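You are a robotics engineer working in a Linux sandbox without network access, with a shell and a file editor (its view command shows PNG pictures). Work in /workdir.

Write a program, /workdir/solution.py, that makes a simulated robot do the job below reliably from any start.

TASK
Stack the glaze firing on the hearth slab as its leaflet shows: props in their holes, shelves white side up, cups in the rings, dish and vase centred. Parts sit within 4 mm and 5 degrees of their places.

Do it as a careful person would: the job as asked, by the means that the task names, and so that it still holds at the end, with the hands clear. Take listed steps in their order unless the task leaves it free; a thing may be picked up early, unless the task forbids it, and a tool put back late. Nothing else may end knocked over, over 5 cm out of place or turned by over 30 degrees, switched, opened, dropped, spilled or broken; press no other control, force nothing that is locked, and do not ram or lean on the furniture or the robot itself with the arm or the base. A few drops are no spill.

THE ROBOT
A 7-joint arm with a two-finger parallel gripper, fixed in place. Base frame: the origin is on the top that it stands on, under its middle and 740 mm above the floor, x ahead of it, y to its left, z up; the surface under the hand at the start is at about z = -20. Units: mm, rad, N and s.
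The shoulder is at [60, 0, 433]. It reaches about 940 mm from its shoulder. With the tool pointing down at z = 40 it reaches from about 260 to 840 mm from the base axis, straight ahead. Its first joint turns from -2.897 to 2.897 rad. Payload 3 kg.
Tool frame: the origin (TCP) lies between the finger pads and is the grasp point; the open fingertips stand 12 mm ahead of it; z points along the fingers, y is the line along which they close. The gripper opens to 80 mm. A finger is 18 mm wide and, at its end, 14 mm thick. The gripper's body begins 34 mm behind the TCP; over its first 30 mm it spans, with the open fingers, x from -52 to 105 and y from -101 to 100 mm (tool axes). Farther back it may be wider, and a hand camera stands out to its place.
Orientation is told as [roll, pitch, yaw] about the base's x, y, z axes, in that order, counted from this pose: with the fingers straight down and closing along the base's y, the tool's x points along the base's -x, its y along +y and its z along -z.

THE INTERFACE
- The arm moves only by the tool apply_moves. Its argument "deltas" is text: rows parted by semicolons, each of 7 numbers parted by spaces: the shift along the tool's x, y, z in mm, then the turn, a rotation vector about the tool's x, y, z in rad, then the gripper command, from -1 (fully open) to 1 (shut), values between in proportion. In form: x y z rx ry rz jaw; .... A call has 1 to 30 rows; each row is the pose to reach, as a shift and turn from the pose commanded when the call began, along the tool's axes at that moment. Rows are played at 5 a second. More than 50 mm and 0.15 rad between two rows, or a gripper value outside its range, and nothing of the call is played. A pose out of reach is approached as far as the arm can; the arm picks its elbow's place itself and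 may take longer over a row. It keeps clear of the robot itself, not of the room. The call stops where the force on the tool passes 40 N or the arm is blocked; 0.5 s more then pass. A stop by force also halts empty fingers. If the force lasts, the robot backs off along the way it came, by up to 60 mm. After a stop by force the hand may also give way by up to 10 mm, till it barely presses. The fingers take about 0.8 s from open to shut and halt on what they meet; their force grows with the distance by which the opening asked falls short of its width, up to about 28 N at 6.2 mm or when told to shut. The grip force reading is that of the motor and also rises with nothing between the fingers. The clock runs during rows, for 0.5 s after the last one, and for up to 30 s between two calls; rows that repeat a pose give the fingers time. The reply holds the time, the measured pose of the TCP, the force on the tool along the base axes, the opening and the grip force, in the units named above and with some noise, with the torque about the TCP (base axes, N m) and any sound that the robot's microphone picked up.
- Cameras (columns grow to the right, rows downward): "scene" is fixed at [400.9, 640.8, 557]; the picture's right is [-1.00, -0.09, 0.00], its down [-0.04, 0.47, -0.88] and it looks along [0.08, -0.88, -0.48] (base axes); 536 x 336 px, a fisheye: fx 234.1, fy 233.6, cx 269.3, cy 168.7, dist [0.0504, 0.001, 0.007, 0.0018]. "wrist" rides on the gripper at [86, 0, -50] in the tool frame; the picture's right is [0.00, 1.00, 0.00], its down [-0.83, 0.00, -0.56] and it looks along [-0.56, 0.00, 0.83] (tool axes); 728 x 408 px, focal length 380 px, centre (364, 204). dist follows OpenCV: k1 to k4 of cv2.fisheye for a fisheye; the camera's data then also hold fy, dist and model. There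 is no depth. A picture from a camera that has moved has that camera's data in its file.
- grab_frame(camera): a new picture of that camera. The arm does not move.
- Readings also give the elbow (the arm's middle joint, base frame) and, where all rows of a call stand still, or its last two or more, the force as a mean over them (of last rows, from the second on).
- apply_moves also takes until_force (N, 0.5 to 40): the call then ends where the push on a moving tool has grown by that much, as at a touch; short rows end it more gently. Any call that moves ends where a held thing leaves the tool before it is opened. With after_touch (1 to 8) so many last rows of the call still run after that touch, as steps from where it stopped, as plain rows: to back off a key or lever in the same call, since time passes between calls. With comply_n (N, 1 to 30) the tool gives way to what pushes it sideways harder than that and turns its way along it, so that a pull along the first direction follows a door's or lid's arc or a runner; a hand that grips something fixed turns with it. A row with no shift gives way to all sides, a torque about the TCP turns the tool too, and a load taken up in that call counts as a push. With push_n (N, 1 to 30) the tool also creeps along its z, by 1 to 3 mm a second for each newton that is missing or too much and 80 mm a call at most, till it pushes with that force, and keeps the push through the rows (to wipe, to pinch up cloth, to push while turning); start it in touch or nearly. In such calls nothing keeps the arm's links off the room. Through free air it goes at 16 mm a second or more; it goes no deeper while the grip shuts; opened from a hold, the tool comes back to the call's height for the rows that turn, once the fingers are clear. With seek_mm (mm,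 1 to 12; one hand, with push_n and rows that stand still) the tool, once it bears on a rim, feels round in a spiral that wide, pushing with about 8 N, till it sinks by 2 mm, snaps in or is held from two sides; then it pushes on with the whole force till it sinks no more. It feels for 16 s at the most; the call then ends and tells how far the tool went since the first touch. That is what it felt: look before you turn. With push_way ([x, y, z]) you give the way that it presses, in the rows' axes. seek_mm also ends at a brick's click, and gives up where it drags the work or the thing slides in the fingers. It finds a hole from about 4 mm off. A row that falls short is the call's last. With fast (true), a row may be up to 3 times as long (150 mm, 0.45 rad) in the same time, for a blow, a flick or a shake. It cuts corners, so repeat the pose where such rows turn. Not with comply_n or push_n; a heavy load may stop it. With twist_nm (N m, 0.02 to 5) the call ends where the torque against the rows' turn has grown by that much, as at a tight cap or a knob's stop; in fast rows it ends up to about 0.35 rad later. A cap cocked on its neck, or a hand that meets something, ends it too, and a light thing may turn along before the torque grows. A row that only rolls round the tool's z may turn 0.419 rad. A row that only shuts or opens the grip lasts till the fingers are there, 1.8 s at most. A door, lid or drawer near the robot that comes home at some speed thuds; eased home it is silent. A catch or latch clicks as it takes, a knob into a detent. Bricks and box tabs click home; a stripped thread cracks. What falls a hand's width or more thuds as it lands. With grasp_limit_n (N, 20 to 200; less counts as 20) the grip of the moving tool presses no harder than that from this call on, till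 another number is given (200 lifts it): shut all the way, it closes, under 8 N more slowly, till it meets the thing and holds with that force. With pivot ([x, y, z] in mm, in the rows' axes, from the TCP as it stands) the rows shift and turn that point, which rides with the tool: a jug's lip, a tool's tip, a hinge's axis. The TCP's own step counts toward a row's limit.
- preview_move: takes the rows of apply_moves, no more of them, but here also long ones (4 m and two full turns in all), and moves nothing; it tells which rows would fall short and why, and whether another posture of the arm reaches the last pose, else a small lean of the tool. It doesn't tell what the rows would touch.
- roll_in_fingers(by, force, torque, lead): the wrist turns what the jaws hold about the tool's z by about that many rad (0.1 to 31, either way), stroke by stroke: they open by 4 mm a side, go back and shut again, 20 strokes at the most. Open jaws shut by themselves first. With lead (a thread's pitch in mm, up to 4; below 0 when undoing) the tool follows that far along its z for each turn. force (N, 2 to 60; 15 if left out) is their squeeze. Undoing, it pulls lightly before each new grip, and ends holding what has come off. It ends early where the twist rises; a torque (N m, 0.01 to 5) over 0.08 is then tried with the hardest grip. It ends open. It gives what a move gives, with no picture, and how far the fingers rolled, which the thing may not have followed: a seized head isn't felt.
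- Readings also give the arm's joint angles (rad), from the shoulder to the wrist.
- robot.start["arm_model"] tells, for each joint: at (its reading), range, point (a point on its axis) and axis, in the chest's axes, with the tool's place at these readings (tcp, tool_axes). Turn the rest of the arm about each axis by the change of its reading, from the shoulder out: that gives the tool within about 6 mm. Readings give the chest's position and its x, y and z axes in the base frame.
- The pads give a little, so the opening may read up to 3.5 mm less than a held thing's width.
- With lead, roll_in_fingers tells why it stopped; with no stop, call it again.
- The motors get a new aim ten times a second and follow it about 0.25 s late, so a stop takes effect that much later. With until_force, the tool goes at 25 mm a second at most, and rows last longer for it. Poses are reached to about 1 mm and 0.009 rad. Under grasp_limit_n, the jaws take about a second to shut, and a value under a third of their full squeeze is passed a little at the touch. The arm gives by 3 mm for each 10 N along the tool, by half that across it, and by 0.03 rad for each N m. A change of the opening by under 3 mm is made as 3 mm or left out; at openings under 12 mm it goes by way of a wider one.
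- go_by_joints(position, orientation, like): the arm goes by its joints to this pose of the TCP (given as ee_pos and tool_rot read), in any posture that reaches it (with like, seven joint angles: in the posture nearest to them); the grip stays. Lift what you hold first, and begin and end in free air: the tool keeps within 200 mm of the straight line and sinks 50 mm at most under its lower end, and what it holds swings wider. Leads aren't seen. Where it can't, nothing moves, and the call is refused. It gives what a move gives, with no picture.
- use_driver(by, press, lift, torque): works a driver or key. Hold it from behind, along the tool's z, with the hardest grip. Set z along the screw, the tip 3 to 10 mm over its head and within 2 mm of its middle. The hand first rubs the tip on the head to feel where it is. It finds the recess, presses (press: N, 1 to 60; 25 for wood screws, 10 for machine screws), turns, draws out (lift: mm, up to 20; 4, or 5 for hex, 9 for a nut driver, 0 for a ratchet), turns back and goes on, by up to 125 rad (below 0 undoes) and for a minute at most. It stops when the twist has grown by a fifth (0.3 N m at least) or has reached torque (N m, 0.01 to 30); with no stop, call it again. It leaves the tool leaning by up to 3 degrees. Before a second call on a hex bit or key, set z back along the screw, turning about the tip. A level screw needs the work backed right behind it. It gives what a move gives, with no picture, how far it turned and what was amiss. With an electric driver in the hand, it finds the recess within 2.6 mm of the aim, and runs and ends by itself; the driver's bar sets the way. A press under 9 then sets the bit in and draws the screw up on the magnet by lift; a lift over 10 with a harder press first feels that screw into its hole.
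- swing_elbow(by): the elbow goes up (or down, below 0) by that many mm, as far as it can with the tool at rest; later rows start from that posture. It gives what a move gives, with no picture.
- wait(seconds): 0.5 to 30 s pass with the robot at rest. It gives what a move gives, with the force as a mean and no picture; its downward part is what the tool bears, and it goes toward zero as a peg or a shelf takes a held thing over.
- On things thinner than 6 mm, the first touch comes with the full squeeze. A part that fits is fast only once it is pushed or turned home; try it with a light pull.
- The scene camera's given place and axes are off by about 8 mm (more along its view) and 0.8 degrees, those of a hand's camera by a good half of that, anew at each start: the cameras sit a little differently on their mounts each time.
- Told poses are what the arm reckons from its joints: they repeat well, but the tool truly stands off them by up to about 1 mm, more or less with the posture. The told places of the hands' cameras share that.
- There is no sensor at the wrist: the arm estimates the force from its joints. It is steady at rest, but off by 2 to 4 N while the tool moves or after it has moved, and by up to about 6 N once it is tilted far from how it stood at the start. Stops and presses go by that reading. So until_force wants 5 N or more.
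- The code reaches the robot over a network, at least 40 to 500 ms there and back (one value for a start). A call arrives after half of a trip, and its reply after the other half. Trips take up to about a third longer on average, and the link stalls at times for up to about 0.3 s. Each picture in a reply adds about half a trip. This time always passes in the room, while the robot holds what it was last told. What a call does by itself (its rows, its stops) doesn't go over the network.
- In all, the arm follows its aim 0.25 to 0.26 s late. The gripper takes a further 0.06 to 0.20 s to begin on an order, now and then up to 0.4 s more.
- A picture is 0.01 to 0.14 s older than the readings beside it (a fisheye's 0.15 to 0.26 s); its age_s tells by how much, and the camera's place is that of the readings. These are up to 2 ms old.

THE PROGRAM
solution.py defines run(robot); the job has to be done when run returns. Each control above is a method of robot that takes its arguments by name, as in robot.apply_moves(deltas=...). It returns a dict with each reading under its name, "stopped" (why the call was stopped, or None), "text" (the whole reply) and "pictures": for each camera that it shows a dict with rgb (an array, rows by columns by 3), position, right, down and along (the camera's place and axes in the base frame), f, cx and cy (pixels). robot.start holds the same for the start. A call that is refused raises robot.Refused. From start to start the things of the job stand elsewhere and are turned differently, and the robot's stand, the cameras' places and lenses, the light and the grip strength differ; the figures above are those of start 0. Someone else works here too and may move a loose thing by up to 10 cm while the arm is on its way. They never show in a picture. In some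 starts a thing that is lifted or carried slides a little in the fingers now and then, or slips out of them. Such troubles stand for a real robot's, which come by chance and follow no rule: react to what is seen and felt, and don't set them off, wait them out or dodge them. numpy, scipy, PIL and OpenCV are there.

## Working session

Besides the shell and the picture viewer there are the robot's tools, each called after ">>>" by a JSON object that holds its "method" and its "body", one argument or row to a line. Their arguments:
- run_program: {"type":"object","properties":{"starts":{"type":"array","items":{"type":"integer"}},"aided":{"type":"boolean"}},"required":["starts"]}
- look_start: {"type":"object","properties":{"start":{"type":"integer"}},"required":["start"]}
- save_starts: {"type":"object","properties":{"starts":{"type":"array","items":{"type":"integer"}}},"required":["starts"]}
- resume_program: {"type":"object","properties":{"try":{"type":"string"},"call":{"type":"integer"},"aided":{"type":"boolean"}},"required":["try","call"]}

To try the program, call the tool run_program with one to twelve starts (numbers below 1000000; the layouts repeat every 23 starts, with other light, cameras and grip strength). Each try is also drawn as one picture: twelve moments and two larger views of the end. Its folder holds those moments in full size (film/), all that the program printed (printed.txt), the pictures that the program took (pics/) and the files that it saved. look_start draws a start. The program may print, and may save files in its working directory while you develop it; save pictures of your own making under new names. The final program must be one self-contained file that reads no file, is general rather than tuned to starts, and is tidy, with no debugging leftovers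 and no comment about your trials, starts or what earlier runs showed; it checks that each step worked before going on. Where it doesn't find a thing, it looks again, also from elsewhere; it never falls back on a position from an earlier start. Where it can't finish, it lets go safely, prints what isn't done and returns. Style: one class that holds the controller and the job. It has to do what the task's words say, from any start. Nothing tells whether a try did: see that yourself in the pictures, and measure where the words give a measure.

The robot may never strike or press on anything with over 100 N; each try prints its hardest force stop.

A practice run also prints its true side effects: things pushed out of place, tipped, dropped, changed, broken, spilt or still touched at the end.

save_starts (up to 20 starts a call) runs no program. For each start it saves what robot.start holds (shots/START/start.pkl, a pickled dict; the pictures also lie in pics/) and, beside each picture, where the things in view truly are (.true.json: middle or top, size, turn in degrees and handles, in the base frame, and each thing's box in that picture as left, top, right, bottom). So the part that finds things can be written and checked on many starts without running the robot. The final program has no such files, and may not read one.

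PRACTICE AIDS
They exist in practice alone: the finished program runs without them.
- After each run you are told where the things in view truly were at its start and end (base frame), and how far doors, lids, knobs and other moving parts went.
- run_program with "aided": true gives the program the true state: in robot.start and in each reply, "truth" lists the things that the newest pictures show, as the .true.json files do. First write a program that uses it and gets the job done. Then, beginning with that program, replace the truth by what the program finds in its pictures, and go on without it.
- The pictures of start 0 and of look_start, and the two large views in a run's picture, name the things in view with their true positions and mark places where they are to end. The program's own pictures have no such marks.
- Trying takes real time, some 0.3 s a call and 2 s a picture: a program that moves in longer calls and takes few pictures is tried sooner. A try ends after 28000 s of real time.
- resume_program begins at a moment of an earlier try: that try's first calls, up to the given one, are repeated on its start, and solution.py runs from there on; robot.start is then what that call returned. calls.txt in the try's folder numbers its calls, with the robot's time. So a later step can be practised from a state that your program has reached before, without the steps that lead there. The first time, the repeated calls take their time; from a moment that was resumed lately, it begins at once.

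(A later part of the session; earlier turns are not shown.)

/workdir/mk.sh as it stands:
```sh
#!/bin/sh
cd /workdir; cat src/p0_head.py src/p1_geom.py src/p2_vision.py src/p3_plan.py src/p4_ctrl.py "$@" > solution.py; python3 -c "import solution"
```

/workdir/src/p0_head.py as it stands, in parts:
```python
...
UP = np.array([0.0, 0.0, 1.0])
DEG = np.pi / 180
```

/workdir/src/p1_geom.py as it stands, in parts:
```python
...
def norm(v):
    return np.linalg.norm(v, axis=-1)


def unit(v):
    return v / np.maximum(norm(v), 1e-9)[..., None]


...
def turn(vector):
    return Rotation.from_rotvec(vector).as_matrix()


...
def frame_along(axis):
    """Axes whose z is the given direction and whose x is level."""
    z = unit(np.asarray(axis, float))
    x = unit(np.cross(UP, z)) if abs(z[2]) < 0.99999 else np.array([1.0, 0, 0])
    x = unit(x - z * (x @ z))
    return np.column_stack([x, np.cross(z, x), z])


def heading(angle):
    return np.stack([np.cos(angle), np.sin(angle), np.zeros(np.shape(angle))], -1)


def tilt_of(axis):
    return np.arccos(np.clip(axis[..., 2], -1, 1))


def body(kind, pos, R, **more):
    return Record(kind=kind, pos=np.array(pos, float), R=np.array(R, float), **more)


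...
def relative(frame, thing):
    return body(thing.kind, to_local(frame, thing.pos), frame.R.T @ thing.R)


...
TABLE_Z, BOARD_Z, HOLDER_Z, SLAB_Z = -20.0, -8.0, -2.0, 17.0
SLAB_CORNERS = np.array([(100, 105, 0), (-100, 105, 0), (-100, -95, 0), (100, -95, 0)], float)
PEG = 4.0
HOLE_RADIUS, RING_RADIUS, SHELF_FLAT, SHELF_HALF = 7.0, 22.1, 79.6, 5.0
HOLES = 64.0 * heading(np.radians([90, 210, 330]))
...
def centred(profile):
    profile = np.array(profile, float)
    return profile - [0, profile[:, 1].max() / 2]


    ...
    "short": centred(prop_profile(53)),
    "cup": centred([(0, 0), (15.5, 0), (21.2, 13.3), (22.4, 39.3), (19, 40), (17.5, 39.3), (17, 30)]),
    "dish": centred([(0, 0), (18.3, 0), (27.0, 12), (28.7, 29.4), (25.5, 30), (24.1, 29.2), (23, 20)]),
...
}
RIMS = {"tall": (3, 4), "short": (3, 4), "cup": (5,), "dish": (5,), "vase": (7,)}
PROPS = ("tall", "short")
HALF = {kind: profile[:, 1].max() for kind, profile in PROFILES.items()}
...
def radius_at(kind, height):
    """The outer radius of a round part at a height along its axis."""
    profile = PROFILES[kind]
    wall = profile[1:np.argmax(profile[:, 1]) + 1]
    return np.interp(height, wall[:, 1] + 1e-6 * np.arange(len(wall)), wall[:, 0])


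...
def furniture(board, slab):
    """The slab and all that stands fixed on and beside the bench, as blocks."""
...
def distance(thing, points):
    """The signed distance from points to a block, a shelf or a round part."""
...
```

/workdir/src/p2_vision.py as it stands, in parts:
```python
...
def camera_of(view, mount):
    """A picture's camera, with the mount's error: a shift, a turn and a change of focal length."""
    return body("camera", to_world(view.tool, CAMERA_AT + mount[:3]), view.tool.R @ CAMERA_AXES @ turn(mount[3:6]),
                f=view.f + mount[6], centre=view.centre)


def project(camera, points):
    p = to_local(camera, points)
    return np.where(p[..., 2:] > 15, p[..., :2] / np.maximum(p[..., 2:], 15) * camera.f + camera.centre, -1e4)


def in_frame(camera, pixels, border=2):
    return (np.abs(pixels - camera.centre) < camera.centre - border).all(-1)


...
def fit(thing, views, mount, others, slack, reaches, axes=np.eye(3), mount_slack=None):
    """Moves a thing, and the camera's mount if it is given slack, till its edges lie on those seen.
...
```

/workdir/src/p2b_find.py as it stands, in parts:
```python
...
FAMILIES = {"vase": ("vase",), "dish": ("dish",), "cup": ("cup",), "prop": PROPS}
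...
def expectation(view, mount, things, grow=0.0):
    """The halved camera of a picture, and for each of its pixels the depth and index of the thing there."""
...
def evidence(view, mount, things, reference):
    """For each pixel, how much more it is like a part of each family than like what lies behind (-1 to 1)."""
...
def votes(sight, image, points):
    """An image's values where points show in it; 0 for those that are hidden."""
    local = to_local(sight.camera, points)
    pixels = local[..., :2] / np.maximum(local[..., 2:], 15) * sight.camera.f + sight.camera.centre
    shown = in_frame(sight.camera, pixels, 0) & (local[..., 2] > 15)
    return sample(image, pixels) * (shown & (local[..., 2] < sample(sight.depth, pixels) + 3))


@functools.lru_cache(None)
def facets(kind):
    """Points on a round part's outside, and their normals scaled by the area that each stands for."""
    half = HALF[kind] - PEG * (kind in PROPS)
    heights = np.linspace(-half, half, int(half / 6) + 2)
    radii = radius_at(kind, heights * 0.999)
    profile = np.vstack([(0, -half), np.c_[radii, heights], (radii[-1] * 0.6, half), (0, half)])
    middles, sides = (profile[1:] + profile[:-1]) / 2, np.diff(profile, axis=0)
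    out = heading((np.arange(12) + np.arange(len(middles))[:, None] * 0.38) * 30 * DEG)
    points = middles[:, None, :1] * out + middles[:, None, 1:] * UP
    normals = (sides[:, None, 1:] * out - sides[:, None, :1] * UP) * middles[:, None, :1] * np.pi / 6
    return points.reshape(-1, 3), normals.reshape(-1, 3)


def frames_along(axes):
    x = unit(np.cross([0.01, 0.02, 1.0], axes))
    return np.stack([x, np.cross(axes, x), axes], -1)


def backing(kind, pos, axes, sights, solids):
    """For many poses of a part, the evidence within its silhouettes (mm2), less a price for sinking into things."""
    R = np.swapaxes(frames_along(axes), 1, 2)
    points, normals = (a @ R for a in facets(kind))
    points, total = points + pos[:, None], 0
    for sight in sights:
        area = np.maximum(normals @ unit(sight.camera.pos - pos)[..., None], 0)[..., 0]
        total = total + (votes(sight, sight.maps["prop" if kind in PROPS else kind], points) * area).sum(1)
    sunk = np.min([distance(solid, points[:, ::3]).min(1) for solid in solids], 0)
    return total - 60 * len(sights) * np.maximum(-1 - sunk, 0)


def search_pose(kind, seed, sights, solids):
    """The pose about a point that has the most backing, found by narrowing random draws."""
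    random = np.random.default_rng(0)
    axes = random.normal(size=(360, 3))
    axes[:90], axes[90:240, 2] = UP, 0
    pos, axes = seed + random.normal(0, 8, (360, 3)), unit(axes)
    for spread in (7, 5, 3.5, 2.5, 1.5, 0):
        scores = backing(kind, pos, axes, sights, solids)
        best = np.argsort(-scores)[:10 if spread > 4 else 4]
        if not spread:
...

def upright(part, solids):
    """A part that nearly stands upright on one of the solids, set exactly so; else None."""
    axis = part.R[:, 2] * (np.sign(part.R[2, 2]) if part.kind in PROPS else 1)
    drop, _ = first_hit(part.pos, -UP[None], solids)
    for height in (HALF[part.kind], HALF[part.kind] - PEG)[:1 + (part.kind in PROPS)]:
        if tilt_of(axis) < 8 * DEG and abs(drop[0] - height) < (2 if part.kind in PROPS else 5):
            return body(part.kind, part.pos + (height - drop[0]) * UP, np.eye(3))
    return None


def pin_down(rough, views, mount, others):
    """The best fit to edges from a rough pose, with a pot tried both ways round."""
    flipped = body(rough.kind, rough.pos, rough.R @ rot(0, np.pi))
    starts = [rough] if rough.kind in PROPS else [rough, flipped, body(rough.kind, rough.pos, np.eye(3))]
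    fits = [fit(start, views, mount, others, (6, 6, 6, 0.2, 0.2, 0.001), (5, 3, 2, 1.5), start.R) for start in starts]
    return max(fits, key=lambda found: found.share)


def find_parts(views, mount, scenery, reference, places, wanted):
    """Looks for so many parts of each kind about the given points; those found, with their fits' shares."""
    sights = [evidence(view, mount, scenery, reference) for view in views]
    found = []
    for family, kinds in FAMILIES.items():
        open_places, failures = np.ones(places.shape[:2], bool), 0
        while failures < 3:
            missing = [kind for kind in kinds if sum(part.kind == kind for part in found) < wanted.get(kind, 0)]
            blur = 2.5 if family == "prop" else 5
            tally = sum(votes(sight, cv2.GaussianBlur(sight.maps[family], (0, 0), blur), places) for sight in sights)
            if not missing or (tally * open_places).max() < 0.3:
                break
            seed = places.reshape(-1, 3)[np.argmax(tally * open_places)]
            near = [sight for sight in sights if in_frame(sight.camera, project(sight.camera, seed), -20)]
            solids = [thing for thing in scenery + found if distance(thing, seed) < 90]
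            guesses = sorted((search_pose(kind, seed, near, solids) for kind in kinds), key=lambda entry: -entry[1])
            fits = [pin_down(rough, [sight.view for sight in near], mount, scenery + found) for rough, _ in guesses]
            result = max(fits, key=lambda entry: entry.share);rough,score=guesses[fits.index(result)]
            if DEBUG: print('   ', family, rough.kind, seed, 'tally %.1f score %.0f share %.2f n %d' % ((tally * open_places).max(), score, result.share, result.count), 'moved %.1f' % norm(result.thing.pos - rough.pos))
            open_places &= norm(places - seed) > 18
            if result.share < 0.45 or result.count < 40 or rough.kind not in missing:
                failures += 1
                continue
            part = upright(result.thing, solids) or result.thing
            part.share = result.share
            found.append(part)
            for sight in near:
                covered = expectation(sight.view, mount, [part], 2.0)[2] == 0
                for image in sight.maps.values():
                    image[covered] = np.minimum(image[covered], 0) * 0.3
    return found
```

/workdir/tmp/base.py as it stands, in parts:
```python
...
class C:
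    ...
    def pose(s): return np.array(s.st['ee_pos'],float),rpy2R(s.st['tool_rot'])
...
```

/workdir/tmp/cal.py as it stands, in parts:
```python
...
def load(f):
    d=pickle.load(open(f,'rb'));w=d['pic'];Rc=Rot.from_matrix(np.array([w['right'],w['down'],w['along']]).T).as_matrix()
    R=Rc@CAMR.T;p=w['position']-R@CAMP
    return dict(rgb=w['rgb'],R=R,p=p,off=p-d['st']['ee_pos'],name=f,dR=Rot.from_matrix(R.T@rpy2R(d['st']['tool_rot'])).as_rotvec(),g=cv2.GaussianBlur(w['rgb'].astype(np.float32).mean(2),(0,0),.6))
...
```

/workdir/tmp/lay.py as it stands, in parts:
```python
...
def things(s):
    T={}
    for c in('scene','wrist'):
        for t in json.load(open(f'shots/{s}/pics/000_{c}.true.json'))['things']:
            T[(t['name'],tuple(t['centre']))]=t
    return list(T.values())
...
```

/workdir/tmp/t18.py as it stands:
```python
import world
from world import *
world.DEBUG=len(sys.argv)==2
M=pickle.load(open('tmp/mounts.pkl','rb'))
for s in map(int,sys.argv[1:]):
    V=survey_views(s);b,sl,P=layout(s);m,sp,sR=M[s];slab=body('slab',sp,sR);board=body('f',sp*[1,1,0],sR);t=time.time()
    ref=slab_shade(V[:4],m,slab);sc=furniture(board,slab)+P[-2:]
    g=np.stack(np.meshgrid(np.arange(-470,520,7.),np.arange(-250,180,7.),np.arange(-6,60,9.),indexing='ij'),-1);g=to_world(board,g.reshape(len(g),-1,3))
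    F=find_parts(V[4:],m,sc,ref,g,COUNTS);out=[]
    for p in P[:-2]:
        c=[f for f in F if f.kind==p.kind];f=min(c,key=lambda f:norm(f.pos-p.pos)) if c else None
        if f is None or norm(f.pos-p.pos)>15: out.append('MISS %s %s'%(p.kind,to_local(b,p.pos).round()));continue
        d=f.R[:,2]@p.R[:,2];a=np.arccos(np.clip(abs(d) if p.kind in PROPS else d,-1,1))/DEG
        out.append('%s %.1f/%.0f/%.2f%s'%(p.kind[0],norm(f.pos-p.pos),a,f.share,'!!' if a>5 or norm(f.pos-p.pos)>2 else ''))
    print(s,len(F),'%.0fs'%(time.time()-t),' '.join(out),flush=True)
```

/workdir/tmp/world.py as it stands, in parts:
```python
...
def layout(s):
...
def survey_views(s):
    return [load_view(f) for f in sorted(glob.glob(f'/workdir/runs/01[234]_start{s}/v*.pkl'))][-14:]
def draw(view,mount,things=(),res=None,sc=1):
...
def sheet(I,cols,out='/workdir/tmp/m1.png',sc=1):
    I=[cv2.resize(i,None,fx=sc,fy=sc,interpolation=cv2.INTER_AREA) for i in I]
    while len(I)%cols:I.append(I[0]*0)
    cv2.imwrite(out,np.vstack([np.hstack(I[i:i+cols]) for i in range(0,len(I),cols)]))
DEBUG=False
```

```bash
cd /workdir; export OMP_NUM_THREADS=1; python3 - <<'E'
s=open('src/p1_geom.py').read()
s=s.replace('''"cup": centred([(0, 0), (15.5, 0), (21.2, 13.3),''','''"cup": centred([(0, 0), (15.5, 0), (19.1, BARE_FOOT), (21.2, 13.3),''')
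s=s.replace('''"cup": (5,), "dish"''','''"cup": (2, 6), "dish"''')
s=s.replace('PEG = 4.0\n','PEG, BARE_FOOT = 4.0, 8.5\n')
open('src/p1_geom.py','w').write(s)
s=open('src/p2b_find.py').read()
a=s.index('@functools.lru_cache(None)\ndef facets');b=s.index('def upright')
s=s[:a]+'''@functools.lru_cache(None)
def facets(kind):
    """Points on a round part's outside, their normals scaled by the area they stand for, and which are coloured."""
    half = HALF[kind] - PEG * (kind in PROPS)
    heights = np.linspace(-half, half, int(half / 5) + 2)
    radii = radius_at(kind, heights * 0.999)
    profile = np.vstack([(0, -half), np.c_[radii, heights], (radii[-1] * 0.6, half), (0, half)])
    middles, sides = (profile[1:] + profile[:-1]) / 2, np.diff(profile, axis=0)
    out = heading((np.arange(10) + np.arange(len(middles))[:, None] * 0.38) * 36 * DEG)
    points = (middles[:, None, :1] * out + middles[:, None, 1:] * UP).reshape(-1, 3)
    normals = (sides[:, None, 1:] * out - sides[:, None, :1] * UP) * middles[:, None, :1] * np.pi / 5
    return points, normals.reshape(-1, 3), (points[:, 2] > BARE_FOOT - half) | (kind in PROPS)


def backing(kind, pos, axes, sights, solids):
    """For many poses of a part, the evidence within its silhouettes (mm2), less a price for sinking into things."""
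    x = unit(np.cross([0.01, 0.02, 1.0], axes))
    R = np.stack([x, np.cross(axes, x), axes], 1)
    points, normals, coloured = facets(kind)
    points, normals, total = points @ R + pos[:, None], normals @ R, 0
    for sight in sights:
        area = np.maximum(normals @ unit(sight.camera.pos - pos)[..., None], 0)[..., 0]
        vote = votes(sight, sight.maps["prop" if kind in PROPS else kind], points)
        total = total + (vote * area) @ np.where(coloured, 1, 0.1)
    sunk = np.min([distance(solid, points[:, ::3]).min(1) for solid in solids], 0)
    return total - 60 * len(sights) * np.maximum(-1 - sunk, 0)


def search_poses(kind, seed, sights, solids):
    """The best backed poses about a point that differ in their axes, each refined by narrowing random draws."""
    random = np.random.default_rng(0)
    around = heading(np.arange(12) * 30 * DEG)
    axes = np.vstack([UP, UP, -UP, unit(around[::2] + UP), around[:6 if kind in PROPS else 12]])
    pos = np.tile(seed, (len(axes), 1))
    for spread, draws, kept in ((11, 30, 21), (7, 14, 21), (5, 14, 8), (3.5, 20, 6), (2.5, 20, 4), (1.5, 24, 4)):
        noise = random.normal(0, spread, (len(pos), draws, 6)) * np.linspace(0, 1, draws)[:, None] ** 0.5
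        pos = (pos[:, None] + 0.8 * noise[..., :3]).reshape(-1, 3)
        axes = unit(axes[:, None] + noise[..., 3:] * min(1 / 30, 0.15 / spread)).reshape(-1, 3)
        scores = backing(kind, pos, axes, sights, solids)
        leaders = scores.reshape(-1, draws).argmax(1) + np.arange(0, len(pos), draws)
        leaders = leaders[np.argsort(-scores[leaders])]
        alike = axes[leaders] @ axes[leaders].T
        alike = np.abs(alike) if kind in PROPS else alike
        leaders = leaders[~np.tril(alike > (0.95 if spread < 6 else 2), -1).any(1)][:kept]
        pos, axes, scores = pos[leaders], axes[leaders], scores[leaders]
    return [body(kind, p, frame_along(axis), score=score) for p, axis, score in zip(pos, axes, scores)]


'''+s[b:]
a=s.index('def pin_down');b=s.index('def find_parts')
s=s[:a]+'''def pin_down(rough, views, mount, others):
    """Fits a round part to its edges from a rough pose, free to shift and to tilt."""
    result = Record(thing=rough)
    for reaches in ((7, 5, 3), (3, 2, 1.5)):
        result = fit(result.thing, views, mount, others, (6, 6, 6, 0.2, 0.2, 0.001), reaches, result.thing.R)
        if result.share < 0.25:
            break
    return result


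'''+s[b:]
a=s.index('            guesses = sorted');b=s.index('            part = upright')
s=s[:a]+'''            guesses = sorted((pose for kind in kinds for pose in search_poses(kind, seed, near, solids)),
                             key=lambda pose: -pose.score)
            result = Record(share=0)
            for rough in guesses[:5]:
                if result.share < 0.8 and rough.score > max(0.5 * guesses[0].score, 400):
                    result = max(result, pin_down(rough, [sight.view for sight in near], mount, scenery + found),
                                 key=lambda entry: entry.share)
                    if DEBUG: print('   ', rough.kind, seed, 'tally %.1f score %.0f share %.2f n %d' % ((tally * open_places).max(), rough.score, result.share, result.count), 'moved %.1f' % norm(result.thing.pos - rough.pos))
            open_places &= norm(places - seed) > 18
            if (result.share < 0.55 or result.count < 60 or result.thing.kind not in missing
                    or any(distance(part, result.thing.pos) < 5 for part in found)):
                failures += 1
                continue
'''+s[b:]
open('src/p2b_find.py','w').write(s)
E
(python3 tmp/t18.py 0 1 2 3 4 5 6 7 8 9 10 11 > tmp/a.txt &  python3 tmp/t18.py 12 13 14 15 16 17 18 19 20 21 22 > tmp/b.txt; wait); cat tmp/a.txt tmp/b.txt
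```

```text
0 11 8s t 1.4/1/0.85 t 0.7/0/0.94 t 0.9/0/0.93 c 4.3/16/0.70!! c 1.2/20/0.58!! c 1.0/0/0.95 s 1.0/0/0.93 s 0.7/2/0.90 s 0.6/0/0.96 d 1.4/0/0.95 v 1.1/0/0.61
1 11 7s t 1.1/0/0.95 t 0.7/0/0.95 t 0.7/0/0.95 c 0.9/0/0.92 c 1.3/0/0.97 c 1.7/1/0.90 s 0.8/0/0.95 s 1.0/9/0.91!! s 1.2/2/0.92 d 1.6/0/0.97 v 0.2/0/0.93
2 11 8s t 1.2/3/0.88 t 0.6/50/0.90!! t 0.2/0/0.94 c 0.6/0/0.93 c 0.3/0/0.97 c 0.3/0/0.97 s 0.9/2/0.82 s 0.5/0/0.94 s 0.5/0/0.88 d 0.6/0/0.97 v 0.2/0/0.88
3 11 10s t 1.1/0/0.96 t 1.3/0/0.96 t 1.4/0/0.93 c 0.7/0/0.96 c 1.0/0/0.82 c 0.8/0/0.97 s 1.3/0/0.96 s 1.3/12/0.91!! s 1.1/1/0.92 d 0.9/0/0.95 v 1.9/0/0.60
4 10 10s MISS tall [ 126. -195.   -7.] t 1.2/0/0.95 t 0.9/0/0.95 c 0.7/0/0.98 c 1.1/0/0.98 c 1.2/0/0.96 MISS short [ -37. -149.   19.] s 1.6/0/0.93 s 1.3/0/0.96 d 1.6/0/0.97 v 0.9/0/0.91
5 11 9s t 1.0/1/0.91 t 0.4/0/0.92 t 0.7/0/0.94 c 0.4/0/0.94 c 0.3/0/0.93 c 0.2/0/0.92 s 0.6/0/0.93 s 0.5/1/0.91 s 1.0/0/0.95 d 0.4/0/0.97 v 2.2/0/0.64!!
6 11 11s t 0.3/0/0.92 t 1.1/1/0.93 t 0.6/0/0.94 c 0.7/0/0.92 c 0.1/0/0.94 c 1.2/0/0.95 s 1.0/1/0.89 s 0.5/0/0.95 s 0.5/0/0.95 d 0.4/0/0.96 v 0.8/0/0.90
7 11 10s t 0.5/0/0.94 t 0.3/0/0.96 t 0.6/1/0.95 c 0.3/0/0.94 c 0.4/0/0.96 c 0.6/0/0.87 s 0.9/0/0.96 s 0.5/0/0.92 s 0.4/81/0.92!! d 0.5/0/0.99 v 0.4/0/0.91
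8 11 10s t 1.4/1/0.96 t 0.5/0/0.94 t 0.9/0/0.95 c 1.4/0/0.95 c 0.7/0/0.96 c 1.5/0/0.95 s 1.3/0/0.95 s 1.3/0/0.87 s 0.7/1/0.92 d 1.2/45/0.96!! v 1.1/0/0.91
9 11 10s t 1.0/0/0.96 t 0.6/0/0.97 t 1.1/0/0.90 c 0.9/0/0.92 c 1.1/0/0.96 c 1.2/0/0.93 s 1.0/0/0.88 s 0.8/0/0.91 s 0.7/0/0.93 d 0.3/0/0.95 v 0.9/0/0.92
10 11 8s t 0.6/58/0.89!! t 0.4/0/0.91 t 0.5/1/0.87 c 1.6/0/0.89 c 0.8/0/0.94 c 0.6/0/0.95 s 1.1/0/0.91 s 1.0/2/0.84 s 0.4/54/0.86!! d 1.2/0/0.95 v 1.6/0/0.56
11 11 10s t 0.7/0/0.93 t 0.6/0/0.96 t 0.3/0/0.96 c 0.5/0/0.96 c 0.5/0/0.95 c 0.6/173/0.95!! s 0.8/0/0.96 s 0.8/0/0.92 s 0.6/0/0.95 d 0.4/0/0.97 v 6.4/24/0.64!!
12 11 10s t 0.2/0/0.82 t 0.8/1/0.87 t 0.6/1/0.88 c 0.4/177/0.80!! c 0.4/0/0.93 c 0.5/0/0.92 s 0.5/0/0.91 s 0.6/0/0.93 s 0.8/1/0.88 d 0.4/0/0.96 v 0.6/0/0.93
13 10 12s t 1.0/0/0.95 MISS tall [ 103. -137.    5.] t 1.0/5/0.92 c 1.0/0/0.97 c 0.5/0/0.86 c 0.6/0/0.96 s 1.0/0/0.93 MISS short [ 381. -206.   -7.] s 1.6/2/0.86 d 2.0/65/0.90!! v 1.2/0/0.90
14 11 11s t 0.9/0/0.94 t 1.3/4/0.88 t 0.3/0/0.96 c 0.2/0/0.95 c 0.4/0/0.97 c 0.8/0/0.95 s 1.4/1/0.88 s 1.2/0/0.94 s 1.1/1/0.92 d 1.1/0/0.96 v 1.2/0/0.94
15 11 9s t 0.6/0/0.96 t 1.0/0/0.94 t 0.9/1/0.92 c 0.6/0/0.97 c 0.6/0/0.94 c 2.4/170/0.67!! s 1.1/0/0.93 s 0.7/0/0.91 s 0.3/12/0.89!! d 1.4/0/0.94 v 0.4/0/0.90
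16 11 9s t 0.6/0/0.98 t 1.5/1/0.93 t 1.3/0/0.96 c 1.5/0/0.90 c 0.6/0/0.93 c 1.2/0/0.97 s 1.2/0/0.97 s 0.9/0/0.92 s 1.7/0/0.92 d 1.1/0/0.97 v 0.9/0/0.94
17 11 9s t 1.5/1/0.85 t 0.9/0/0.95 t 0.8/0/0.98 c 0.5/0/0.95 c 1.2/0/0.96 c 0.6/0/0.96 s 1.5/0/0.98 s 1.3/0/0.94 s 1.8/1/0.95 d 1.5/0/0.94 v 0.5/0/0.96
18 11 11s t 1.1/0/0.93 t 0.6/0/0.91 t 1.8/1/0.88 c 1.3/0/0.87 c 1.3/0/0.90 c 1.5/0/0.92 s 0.5/0/0.93 s 1.2/0/0.91 s 1.5/2/0.81 d 1.6/0/0.94 v 1.4/0/0.87
19 10 10s MISS tall [ 37. 157.  31.] t 1.0/0/0.93 t 1.0/0/0.96 c 0.6/0/0.95 c 0.4/0/0.96 c 1.4/170/0.57!! s 0.6/0/0.95 s 0.8/0/0.89 s 1.0/73/0.92!! d 0.4/0/0.95 v 0.7/0/0.93
20 11 10s t 0.9/0/0.96 t 1.5/0/0.90 t 1.7/0/0.89 c 2.2/172/0.62!! c 0.6/0/0.84 c 1.2/0/0.79 s 1.6/1/0.91 s 1.1/0/0.93 s 1.4/1/0.90 d 0.7/0/0.81 v 0.2/0/0.85
21 11 9s t 0.4/0/0.89 t 0.4/0/0.87 t 0.8/0/0.85 c 0.6/0/0.93 c 0.9/0/0.94 c 0.5/0/0.94 s 0.9/0/0.88 s 0.4/0/0.86 s 1.1/0/0.88 d 0.9/67/0.92!! v 0.6/0/0.92
22 10 10s t 1.0/0/0.95 t 1.8/1/0.93 t 1.0/52/0.88!! c 1.4/0/0.91 c 0.9/0/0.97 c 1.0/0/0.94 s 1.2/8/0.88!! s 1.1/0/0.95 s 1.9/1/0.85 d 1.1/0/0.96 MISS vase [-393.   95.   33.]
```

```bash
cd /workdir; export OMP_NUM_THREADS=1; for s in 13 4 22 0; do python3 tmp/t18.py $s; done
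```

```text
    vase [765.04 313.24   3.  ] tally 3.3 score 8587 share 0.45 n 680 moved 3.3
    vase [765.04 313.24   3.  ] tally 3.3 score 7570 share 0.45 n 680 moved 8.1
    vase [765.04 313.24   3.  ] tally 3.3 score 7555 share 0.45 n 680 moved 10.2
    vase [765.04 313.24   3.  ] tally 3.3 score 7111 share 0.45 n 680 moved 11.3
    vase [765.04 323.13  21.01] tally 3.2 score 9799 share 0.90 n 633 moved 1.3
    dish [819.48  11.31   2.79] tally 2.8 score 5921 share 0.90 n 504 moved 1.7
    cup [680.9  397.38  12.06] tally 4.9 score 8463 share 0.86 n 635 moved 2.2
    cup [760.09 169.69  20.9 ] tally 4.5 score 7334 share 0.97 n 485 moved 4.7
    cup [631.39  60.8   11.82] tally 4.3 score 7652 share 0.96 n 490 moved 1.4
    short [581.9  476.59   3.11] tally 8.4 score 9244 share 0.66 n 586 moved 1.5
    tall [581.9  476.59   3.11] tally 8.4 score 7813 share 0.66 n 586 moved 5.1
    tall [581.9  476.59   3.11] tally 8.4 score 7660 share 0.66 n 586 moved 14.5
    short [581.9  476.59   3.11] tally 8.4 score 6795 share 0.66 n 586 moved 3.0
    short [581.9  476.59   3.11] tally 8.4 score 6622 share 0.66 n 586 moved 5.1
    short [482.91 446.89   3.08] tally 7.7 score 8851 share 0.93 n 542 moved 2.3
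    tall [438.36 412.21  57.06] tally 7.6 score 10202 share 0.95 n 688 moved 3.7
    short [631.4  506.29  -5.87] tally 6.6 score 6886 share 0.86 n 503 moved 3.8
    short [542.3  516.19   3.13] tally 6.3 score 1930 share 0.36 n 517 moved 1.7
    short [542.3  516.19   3.13] tally 6.3 score 1861 share 0.36 n 517 moved 6.1
    short [542.3  516.19   3.13] tally 6.3 score 1823 share 0.36 n 517 moved 12.8
    short [542.3  516.19   3.13] tally 6.3 score 1669 share 0.36 n 517 moved 11.6
    tall [542.3  516.19   3.13] tally 6.3 score 1550 share 0.93 n 290 moved 3.5
    tall [304.72 694.39  -5.75] tally 5.8 score 8109 share 0.92 n 450 moved 5.2
    short [418.56 748.83  -5.71] tally 4.8 score 5647 share 0.90 n 370 moved 1.5
    short [413.61 733.98   3.28] tally 4.7 score 5788 share 0.90 n 372 moved 2.3
13 10 12s t 1.0/0/0.95 MISS tall [ 103. -137.    5.] t 1.0/5/0.92 c 1.0/0/0.97 c 0.5/0/0.86 c 0.6/0/0.96 s 1.0/0/0.93 MISS short [ 381. -206.   -7.] s 1.6/2/0.86 d 2.0/65/0.90!! v 1.2/0/0.90
    vase [735.15 274.25  12.01] tally 5.1 score 12883 share 0.91 n 636 moved 1.7
    dish [819.3   51.52  11.97] tally 3.6 score 8529 share 0.97 n 515 moved 1.6
    cup [626.26 115.86  20.96] tally 4.3 score 7463 share 0.96 n 499 moved 1.0
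    cup [715.35 175.26  20.98] tally 4.3 score 8319 share 0.98 n 562 moved 0.8
    cup [804.45 234.66  12.  ] tally 3.0 score 5313 share 0.98 n 403 moved 1.8
    short [457.96 432.64  30.02] tally 7.7 score 8222 share 0.96 n 591 moved 5.6
    short [561.91 477.19  39.04] tally 6.7 score 7190 share 0.93 n 513 moved 3.9
    tall [611.41 546.49  -5.94] tally 6.5 score 7610 share 0.56 n 553 moved 3.8
    short [611.41 546.49  -5.94] tally 6.5 score 6991 share 0.65 n 479 moved 4.3
    short [611.41 546.49  -5.94] tally 6.5 score 6507 share 0.65 n 477 moved 5.0
    short [611.41 546.49  -5.94] tally 6.5 score 4916 share 0.65 n 477 moved 9.2
    tall [611.41 546.49  -5.94] tally 6.5 score 4272 share 0.65 n 477 moved 13.4
    tall [418.37 393.04  30.  ] tally 6.5 score 8568 share 0.95 n 582 moved 1.0
    short [670.8  407.89  21.03] tally 5.9 score 5377 share 0.88 n 380 moved 3.1
    tall [339.17 541.53  12.03] tally 5.6 score 6989 share 0.95 n 513 moved 5.1
    short [675.75 402.95   3.03] tally 5.3 score 5263 share 0.89 n 381 moved 1.1
    short [665.85 402.94  39.03] tally 4.8 score 5149 share 0.89 n 375 moved 4.2
4 10 12s MISS tall [ 126. -195.   -7.] t 1.2/0/0.95 t 0.9/0/0.95 c 0.7/0/0.98 c 1.1/0/0.98 c 1.2/0/0.96 MISS short [ -37. -149.   19.] s 1.6/0/0.93 s 1.3/0/0.96 d 1.6/0/0.97 v 0.9/0/0.91
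    vase [775.01 -43.61  21.01] tally 2.6 score 4820 share 0.44 n 282 moved 0.9
    vase [775.01 -43.61  21.01] tally 2.6 score 4292 share 0.47 n 234 moved 3.8
    vase [775.01 -43.61  21.01] tally 2.6 score 3812 share 0.47 n 234 moved 7.9
    vase [775.01 -43.61  21.01] tally 2.6 score 3401 share 0.47 n 234 moved 11.5
    vase [779.95 -48.57   3.01] tally 2.5 score 4055 share 0.38 n 258 moved 7.7
    vase [779.95 -48.57   3.01] tally 2.5 score 3748 share 0.38 n 258 moved 6.0
    vase [779.95 -48.57   3.01] tally 2.5 score 3743 share 0.38 n 258 moved 12.7
    vase [779.95 -48.57   3.01] tally 2.5 score 3739 share 0.38 n 258 moved 13.1
    vase [774.98 -63.41  -5.99] tally 2.2 score 3573 share 0.35 n 302 moved 5.9
    vase [774.98 -63.41  -5.99] tally 2.2 score 3423 share 0.35 n 302 moved 19.8
    vase [774.98 -63.41  -5.99] tally 2.2 score 3137 share 0.35 n 302 moved 25.5
    vase [774.98 -63.41  -5.99] tally 2.2 score 2917 share 0.35 n 302 moved 21.4
    dish [730.68 208.87  11.97] tally 5.8 score 12941 share 0.96 n 766 moved 1.5
    cup [671.44 377.21  11.95] tally 5.6 score 9076 share 0.91 n 660 moved 2.4
    cup [819.82 248.39  20.94] tally 5.2 score 8226 share 0.94 n 599 moved 1.6
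    cup [780.09  99.93  20.98] tally 3.7 score 6743 share 0.97 n 453 moved 0.6
    short [483.38 407.08  30.  ] tally 6.9 score 7202 share 0.95 n 513 moved 6.8
    short [582.48 535.68  -6.05] tally 5.8 score 6544 share 0.88 n 420 moved 1.8
    tall [290.52 620.09   3.01] tally 5.5 score 6072 share 0.93 n 473 moved 7.1
    tall [359.73 521.03  12.01] tally 5.4 score 5527 share 0.88 n 498 moved 2.0
    short [379.67 689.3   -6.03] tally 5.1 score 5227 share 0.85 n 399 moved 4.6
    tall [404.04 258.66  12.06] tally 2.9 score 2128 share 0.95 n 133 moved 4.2
22 10 11s t 1.0/0/0.95 t 1.8/1/0.93 t 1.0/52/0.88!! c 1.4/0/0.91 c 0.9/0/0.97 c 1.0/0/0.94 s 1.2/8/0.88!! s 1.1/0/0.95 s 1.9/1/0.85 d 1.1/0/0.96 MISS vase [-393.   95.   33.]
    vase [764.46  25.52  38.82] tally 3.2 score 8214 share 0.61 n 477 moved 2.3
    vase [764.46  25.52  38.82] tally 3.2 score 7573 share 0.61 n 477 moved 3.8
    vase [764.46  25.52  38.82] tally 3.2 score 6874 share 0.61 n 477 moved 6.6
    vase [764.46  25.52  38.82] tally 3.2 score 6693 share 0.61 n 477 moved 7.4
    dish [779.03 208.69  20.83] tally 4.8 score 9552 share 0.95 n 571 moved 3.3
    cup [680.09 168.94  20.89] tally 5.7 score 9045 share 0.95 n 584 moved 0.8
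    cup [611.03  10.45  20.92] tally 2.5 score 4725 share 0.49 n 343 moved 1.3
    cup [611.03  10.45  20.92] tally 2.5 score 4678 share 0.54 n 350 moved 1.8
    cup [611.03  10.45  20.92] tally 2.5 score 4625 share 0.58 n 322 moved 3.2
    cup [611.03  10.45  20.92] tally 2.5 score 4612 share 0.58 n 322 moved 3.0
    cup [526.8   64.77  20.98] tally 0.7 score 1650 share 0.50 n 172 moved 2.5
    cup [526.8   64.77  20.98] tally 0.7 score 1541 share 0.54 n 182 moved 1.7
    cup [526.8   64.77  20.98] tally 0.7 score 1391 share 0.70 n 180 moved 10.0
    cup [526.8   64.77  20.98] tally 0.7 score 1385 share 0.70 n 180 moved 3.3
    tall [556.   421.19  57.01] tally 6.9 score 7728 share 0.94 n 603 moved 3.5
    short [338.12 470.36  39.16] tally 5.9 score 5427 share 0.96 n 448 moved 4.6
    tall [347.78 618.87  12.17] tally 5.5 score 5531 share 0.93 n 406 moved 1.5
    short [610.48 386.63  29.97] tally 4.9 score 4722 share 0.93 n 354 moved 5.2
    tall [679.72 406.53  -6.08] tally 3.9 score 6250 share 0.85 n 300 moved 1.8
    short [451.72 614.08  -5.9 ] tally 3.9 score 4827 share 0.90 n 310 moved 2.2
0 11 10s t 1.4/1/0.85 t 0.7/0/0.94 t 0.9/0/0.93 c 4.3/16/0.70!! c 1.2/20/0.58!! c 1.0/0/0.95 s 1.0/0/0.93 s 0.7/2/0.90 s 0.6/0/0.96 d 1.4/0/0.95 v 1.1/0/0.61
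```

```bash
cd /workdir; export OMP_NUM_THREADS=1; python3 - <<'E'
s=open('src/p2b_find.py').read()
a=s.index('def search_poses')
s=s[:a]+'''def search_poses(kind, seed, sights, solids):
    """The best backed poses about a point: one that stands upright, and free ones that differ in their axes."""
    ticks = np.arange(-21, 22, 3.0)
    pos = seed + np.stack(np.broadcast_arrays(ticks, ticks[:, None], 0), -1).reshape(-1, 3)
    pos[:, 2] = ground(pos, solids) + HALF[kind]
    scores = backing(kind, pos, np.tile(UP, (len(pos), 1)), sights, solids)
    standing = body(kind, pos[scores.argmax()], np.eye(3), score=1.15 * scores.max())

    random, around = np.random.default_rng(0), heading(np.arange(12) * 30 * DEG)
    axes = np.vstack([UP, -UP, unit(around[::2] + UP), around[:6 if kind in PROPS else 12]])
    pos = np.tile(seed, (len(axes), 1))
    for spread, draws, kept in ((10, 30, 20), (7, 16, 20), (5, 16, 8), (4, 24, 6), (3, 24, 4), (2, 24, 4), (1.2, 24, 4)):
        noise = random.normal(0, spread, (len(pos), draws, 7)) * np.linspace(0, 1, draws)[:, None] ** 0.5
        pos = (pos[:, None] + 0.7 * noise[..., :3] + noise[..., 6:] * axes[:, None] * HALF[kind] / 25).reshape(-1, 3)
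        axes = unit(axes[:, None] + noise[..., 3:6] * min(1 / 35, 0.15 / spread)).reshape(-1, 3)
        scores = backing(kind, pos, axes, sights, solids)
        leaders = scores.reshape(-1, draws).argmax(1) + np.arange(0, len(pos), draws)
        leaders = leaders[np.argsort(-scores[leaders])]
        alike = axes[leaders] @ axes[leaders].T
        alike = np.abs(alike) if kind in PROPS else alike
        leaders = leaders[~np.tril(alike > (0.95 if spread < 6 else 2), -1).any(1)][:kept]
        pos, axes, scores = pos[leaders], axes[leaders], scores[leaders]
    return [standing] + [body(kind, p, frame_along(axis), score=score) for p, axis, score in zip(pos, axes, scores)]


def ground(points, solids):
    """The height of the highest level top under each point."""
    height = np.full(points.shape[:-1], TABLE_Z)
    for solid in solids:
        if solid.kind in ("block", "shelf") and solid.R[2, 2] > 0.99:
            top = solid.pos[2] + (SHELF_HALF if solid.kind == "shelf" else solid.half[2])
            under = (distance(solid, points * [1, 1, 0] + (top - 1) * UP) < 0) & (top < points[..., 2] + 15)
            height = np.where(under, np.maximum(height, top), height)
    return height


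def upright(part, solids):
    """A part that nearly stands upright on one of the solids, set exactly so; else the part as it is."""
    axis = part.R[:, 2] * (np.sign(part.R[2, 2]) if part.kind in PROPS else 1)
    above = part.pos[2] - ground(part.pos, solids) - HALF[part.kind]
    for sunk in (0, PEG)[:1 + (part.kind in PROPS)]:
        if tilt_of(axis) < 5 * DEG and abs(above + sunk) < (2 if part.kind in PROPS else 4):
            return body(part.kind, part.pos - (above + sunk) * UP, np.eye(3))
    return part


def pin_down(rough, views, mount, others):
    """Fits a round part to its edges from a rough pose, free to shift and to tilt."""
    result = Record(thing=rough)
    for reaches in ((6, 4, 3), (3, 2, 1.5)):
        result = fit(result.thing, views, mount, others, (5, 5, 5, 0.12, 0.12, 0.001), reaches, result.thing.R)
        if result.share < 0.3:
            break
    return result


def best_fit(guesses, views, mount, others):
    """The best fit from rough poses, tried in turn and then shaken till one meets nearly all its edges."""
    random, result = np.random.default_rng(0), Record(share=-1)
    for rough in guesses + 5 * [None]:
        if result.share > 0.8 or (rough is None and result.share < 0.35):
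            break
        if rough is None:
            rough = body(result.thing.kind, result.thing.pos + random.normal(0, 3, 3),
                         turn(random.normal(0, 0.12, 3)) @ result.thing.R)
        new = pin_down(rough, views, mount, others)
        if DEBUG: print('   ', rough.kind, rough.pos, 'score %.0f share %.2f n %d' % (getattr(rough,'score',0), new.share, new.count), 'moved %.1f' % norm(new.thing.pos - rough.pos))
        result = max(result, new, key=lambda entry: entry.share)
    return result


def find_parts(views, mount, scenery, reference, places, wanted):
    """Looks about the given points for so many parts of each kind, and gives those that it finds."""
    sights = [evidence(view, mount, scenery, reference) for view in views]
    found = []
    for family, kinds in FAMILIES.items():
        open_places, failures = np.ones(places.shape[:2], bool), 0
        while failures < 4 and any(sum(part.kind == kind and part.share > 0.75 for part in found) < wanted.get(kind, 0)
                                   for kind in kinds):
            blur = 3 if family == "prop" else 5
            tally = open_places * sum(votes(sight, cv2.GaussianBlur(sight.maps[family], (0, 0), blur), places)
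                                      for sight in sights)
            if tally.max() < 0.3:
                break
            peak = places.reshape(-1, 3)[tally.argmax()]
            weights = np.maximum(tally - 0.6 * tally.max(), 0) * (norm(places - peak) < 32)
            seed = np.tensordot(weights, places) / weights.sum()
            open_places &= norm(places - peak) > 18
            near = [sight for sight in sights if in_frame(sight.camera, project(sight.camera, seed), -20)]
            solids = [thing for thing in scenery + found if distance(thing, seed) < 90]
            guesses = sorted((pose for kind in kinds for pose in search_poses(kind, seed, near, solids)),
                             key=lambda pose: -pose.score)
            guesses = [pose for pose in guesses[:5] if pose.score > max(0.5 * guesses[0].score, 400)]
            result = best_fit(guesses, [sight.view for sight in near], mount, scenery + found)
            if result.share < 0.55 or result.count < 60 or any(distance(part, result.thing.pos) < 5 for part in found):
                failures += 1
                continue
            part = upright(result.thing, solids)
            part.share, part.sightings = result.share, len(result.edges)
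            found.append(part)
            for sight in near:
                covered = expectation(sight.view, mount, [part], 2.0)[2] == 0
                for image in sight.maps.values():
                    image[covered] = np.minimum(image[covered], 0) * 0.3
    found.sort(key=lambda part: -part.share)
    return [part for kind, count in wanted.items() for part in [p for p in found if p.kind == kind][:count]]
'''
open('src/p2b_find.py','w').write(s)
s=open('tmp/t18.py').read()
s=s.replace("out=[]\n","out=[];pickle.dump([(f.kind,f.pos,f.R) for f in F],open('tmp/found%d.pkl'%s,'wb'))\n")
s=s.replace("if a>5 or norm","if (a>5 and p.R[2,2]>.99) or f.share<.75 or norm")
open('tmp/t18.py','w').write(s)
E
(python3 tmp/t18.py 0 1 2 3 4 5 6 7 8 9 10 11 > tmp/a.txt &  python3 tmp/t18.py 12 13 14 15 16 17 18 19 20 21 22 > tmp/b.txt; wait); cat tmp/a.txt tmp/b.txt
```

```text
0 11 9s t 1.4/1/0.85 t 0.7/0/0.94 t 0.9/0/0.93 c 0.9/0/0.87 c 1.1/0/0.92 c 1.0/0/0.95 s 1.0/0/0.94 s 0.7/2/0.89 s 0.7/0/0.95 d 1.4/0/0.95 v 0.8/0/0.91
1 11 8s t 1.1/0/0.94 t 0.7/0/0.95 t 0.7/0/0.95 c 0.9/0/0.92 c 1.3/0/0.96 c 1.7/1/0.90 s 0.8/0/0.95 s 1.0/9/0.91 s 1.2/2/0.91 d 1.6/0/0.97 v 0.2/0/0.93
2 11 9s t 1.2/3/0.88 t 0.6/50/0.91 t 0.2/0/0.94 c 0.6/0/0.93 c 0.2/0/0.97 c 0.2/0/0.97 s 0.9/2/0.82 s 0.6/0/0.94 s 0.6/0/0.87 d 0.5/0/0.97 v 0.2/0/0.88
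3 11 11s t 1.1/0/0.96 t 1.3/0/0.97 t 1.4/0/0.94 c 0.7/0/0.96 c 1.1/0/0.86 c 0.7/0/0.97 s 1.1/0/0.96 s 1.3/12/0.91 s 1.1/1/0.93 d 0.9/0/0.95 v 0.9/0/0.93
4 11 11s t 1.0/0/0.92 t 1.2/0/0.95 t 0.9/0/0.96 c 0.7/0/0.98 c 1.1/0/0.97 c 1.2/0/0.96 s 1.4/0/0.88 s 1.6/0/0.92 s 1.3/0/0.96 d 1.6/0/0.97 v 0.9/0/0.91
5 11 11s t 1.0/1/0.91 t 0.4/0/0.92 t 0.7/0/0.94 c 0.4/0/0.94 c 0.3/0/0.94 c 0.2/0/0.91 s 0.6/0/0.93 s 0.5/1/0.91 s 1.0/0/0.95 d 0.4/0/0.97 v 0.6/0/0.94
6 11 10s t 0.3/0/0.92 t 1.1/1/0.93 t 0.6/0/0.94 c 0.7/0/0.92 c 0.1/0/0.94 c 1.1/0/0.95 s 1.0/1/0.88 s 0.5/0/0.95 s 0.5/0/0.95 d 0.4/0/0.96 v 0.8/0/0.90
7 11 10s t 0.5/0/0.94 t 0.3/0/0.96 t 0.6/1/0.95 c 0.2/0/0.94 c 0.5/0/0.96 c 0.6/0/0.88 s 0.8/0/0.95 s 0.5/1/0.92 s 0.4/81/0.92 d 0.5/0/0.99 v 0.3/0/0.91
8 11 11s t 1.4/1/0.96 t 0.5/0/0.94 t 0.9/0/0.95 c 1.3/0/0.95 c 0.7/0/0.96 c 1.5/0/0.95 s 1.3/0/0.96 s 1.3/0/0.87 s 0.7/1/0.93 d 1.2/45/0.95 v 1.1/0/0.91
9 11 11s t 1.0/0/0.96 t 0.5/0/0.96 t 1.1/0/0.91 c 0.8/0/0.89 c 1.1/0/0.95 c 1.2/0/0.93 s 0.9/0/0.88 s 0.9/0/0.90 s 0.8/0/0.94 d 0.2/0/0.95 v 0.9/0/0.92
10 11 9s t 0.6/58/0.89 t 0.4/0/0.91 t 0.5/1/0.87 c 1.6/0/0.92 c 0.7/0/0.94 c 0.6/0/0.95 s 1.1/0/0.91 s 1.0/2/0.84 s 0.4/55/0.86 d 1.2/0/0.95 v 0.1/0/0.91
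11 11 11s t 0.7/0/0.93 t 0.6/0/0.96 t 0.3/0/0.97 c 0.5/0/0.96 c 0.5/0/0.94 c 0.6/173/0.94 s 0.7/0/0.96 s 0.8/0/0.95 s 0.6/0/0.95 d 0.4/0/0.97 v 0.2/0/0.92
12 11 12s t 0.2/1/0.82 t 0.8/1/0.87 t 0.6/1/0.88 c 0.4/177/0.80 c 0.4/0/0.94 c 0.5/0/0.92 s 0.5/0/0.92 s 0.6/0/0.94 s 0.8/1/0.87 d 0.4/0/0.96 v 0.6/0/0.93
13 11 10s t 1.0/0/0.95 t 1.4/1/0.93 t 1.0/5/0.92 c 1.0/0/0.97 c 0.5/0/0.85 c 0.6/0/0.96 s 1.0/0/0.93 s 1.1/1/0.90 s 1.6/2/0.86 d 2.1/65/0.89!! v 1.2/0/0.91
14 11 11s t 0.9/0/0.95 t 1.3/4/0.88 t 0.3/0/0.97 c 0.1/0/0.95 c 0.3/0/0.97 c 0.8/0/0.94 s 1.4/1/0.88 s 1.2/0/0.94 s 1.1/1/0.92 d 1.1/0/0.96 v 1.2/0/0.95
15 11 13s t 0.6/0/0.95 t 1.0/0/0.95 t 0.9/1/0.92 c 0.6/0/0.97 c 0.6/0/0.94 c 2.4/170/0.68!! s 1.0/0/0.94 s 0.6/0/0.91 s 0.3/12/0.89 d 1.4/0/0.93 v 0.4/0/0.90
16 11 11s t 0.6/0/0.98 t 1.5/1/0.93 t 1.3/0/0.96 c 1.6/0/0.91 c 0.5/0/0.93 c 1.2/0/0.97 s 1.1/0/0.96 s 0.9/0/0.92 s 1.7/0/0.93 d 1.1/0/0.97 v 0.9/0/0.94
17 11 11s t 1.5/1/0.85 t 0.9/0/0.95 t 0.8/0/0.98 c 0.5/0/0.95 c 1.2/0/0.96 c 0.6/0/0.96 s 1.5/0/0.98 s 1.3/0/0.95 s 1.8/1/0.95 d 1.5/0/0.94 v 0.4/0/0.97
18 11 10s t 1.1/0/0.92 t 0.5/0/0.92 t 1.8/1/0.88 c 1.3/0/0.87 c 1.3/0/0.90 c 1.5/0/0.91 s 0.6/0/0.92 s 1.2/0/0.91 s 1.5/2/0.81 d 1.6/0/0.95 v 1.4/0/0.87
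19 10 16s MISS tall [ 37. 157.  31.] t 1.0/0/0.94 t 1.0/0/0.96 c 0.6/0/0.95 c 0.5/0/0.96 c 1.2/173/0.81 s 0.6/0/0.95 s 0.7/0/0.89 s 1.0/73/0.94 d 0.4/0/0.96 v 0.7/0/0.92
20 11 13s t 0.9/0/0.96 t 1.5/0/0.91 t 1.7/0/0.89 c 1.8/176/0.82 c 0.6/0/0.84 c 1.2/0/0.79 s 1.6/1/0.91 s 1.1/0/0.93 s 1.4/1/0.90 d 0.8/0/0.82 v 0.3/0/0.87
21 11 11s t 0.4/0/0.91 t 0.3/0/0.87 t 0.8/0/0.85 c 0.5/0/0.93 c 0.8/0/0.94 c 0.5/0/0.94 s 0.9/0/0.88 s 0.4/0/0.86 s 1.1/0/0.90 d 0.9/67/0.92 v 0.4/0/0.93
22 10 13s t 1.0/0/0.96 t 1.8/1/0.93 MISS tall [312.   3.  26.] c 1.4/0/0.91 c 0.9/0/0.97 c 1.0/0/0.95 s 1.2/8/0.88 s 1.1/0/0.96 s 1.9/1/0.85 d 1.1/0/0.96 v 0.8/0/0.92
```

```bash
cd /workdir; export OMP_NUM_THREADS=1; python3 tmp/t18.py 22 | tail -22; cat > tmp/t21.py <<'E'
from world import *
M=pickle.load(open('tmp/mounts.pkl','rb'));I=[]
for s in (11,12,15,19,20):
    V=survey_views(s);b,sl,P=layout(s);m,sp,sR=M[s];F=[body(*f) for f in pickle.load(open(f'tmp/found{s}.pkl','rb'))]
    p=[f for f in F if f.kind=='cup' and f.R[2,2]<.9][0];row=[];print(s,relative(b,p).pos,relative(b,p).R[:,2])
    r=fit(p,V,m,furniture(b,sl),(1,1,1,.01,.01,.001),(2,))
    for v in V[4:]:
        c=camera_of(v,m);px=project(c,p.pos)
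        if in_frame(c,px,25): row.append(cv2.getRectSubPix(draw(v,m,[p],r,4),(360,360),tuple(px*4)))
    I+=(row+[np.zeros((360,360,3),'u1')]*5)[:5]
sheet(I,5)
E
python3 tmp/t21.py
```

```text
    cup [671.73 377.5   12.  ] score 10216 share 0.91 n 659 moved 1.5
    cup [814.57 249.11  12.  ] score 9213 share 0.95 n 597 moved 1.0
    cup [782.11  97.62  12.  ] score 7623 share 0.97 n 459 moved 0.7
    short [486.49 406.12  18.5 ] score 8264 share 0.96 n 511 moved 0.3
    short [589.55 536.61  -2.98] score 6140 share 0.88 n 421 moved 2.9
    short [358.66 516.51  16.29] score 5361 share 0.62 n 460 moved 2.3
    tall [355.27 508.68  29.13] score 5234 share 0.55 n 507 moved 4.2
    tall [348.98 512.59  22.91] score 4829 share 0.50 n 482 moved 3.2
    short [357.74 516.97  14.21] score 4199 share 0.30 n 416 moved 2.8
    short [355.26 517.31  13.65] score 3687 share 0.24 n 430 moved 0.8
    short [357.44 514.68  19.15] score 0 share 0.61 n 462 moved 2.0
    short [360.97 517.92  15.12] score 0 share 0.51 n 439 moved 2.0
    short [350.09 514.42  13.5 ] score 0 share 0.61 n 462 moved 7.9
    short [358.3  518.2   16.85] score 0 share 0.62 n 461 moved 3.4
    short [359.78 515.36  15.  ] score 0 share 0.62 n 462 moved 3.5
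    tall [276.94 634.92  -2.93] score 6631 share 0.93 n 472 moved 3.4
    short [372.39 701.47  -4.  ] score 5357 share 0.85 n 399 moved 2.0
    tall [402.42 253.49  31.  ] score 2298 share 0.96 n 133 moved 1.2
    tall [352.   509.95  25.15] score 642 share 0.87 n 262 moved 2.3
    short [332.17 489.    42.59] score 578 share 0.31 n 230 moved 3.4
    short [330.29 490.81  41.15] score 688 share 0.30 n 237 moved 3.0
22 10 13s t 1.0/0/0.96 t 1.8/1/0.93 MISS tall [312.   3.  26.] c 1.4/0/0.91 c 0.9/0/0.97 c 1.0/0/0.95 s 1.2/8/0.88 s 1.1/0/0.96 s 1.9/1/0.85 d 1.1/0/0.96 v 0.8/0/0.92
11 [-441.94  -35.72    0.48] [-1.    0.01  0.01]
12 [-440.55   38.1     0.38] [-1.    0.09  0.01]
15 [-195.65 -206.63    0.72] [-0.02 -0.99  0.11]
19 [-202.04 -208.8     0.52] [-0.02 -1.    0.03]
20 [ -72.54 -205.09    0.73] [-0.14 -0.99  0.03]
```

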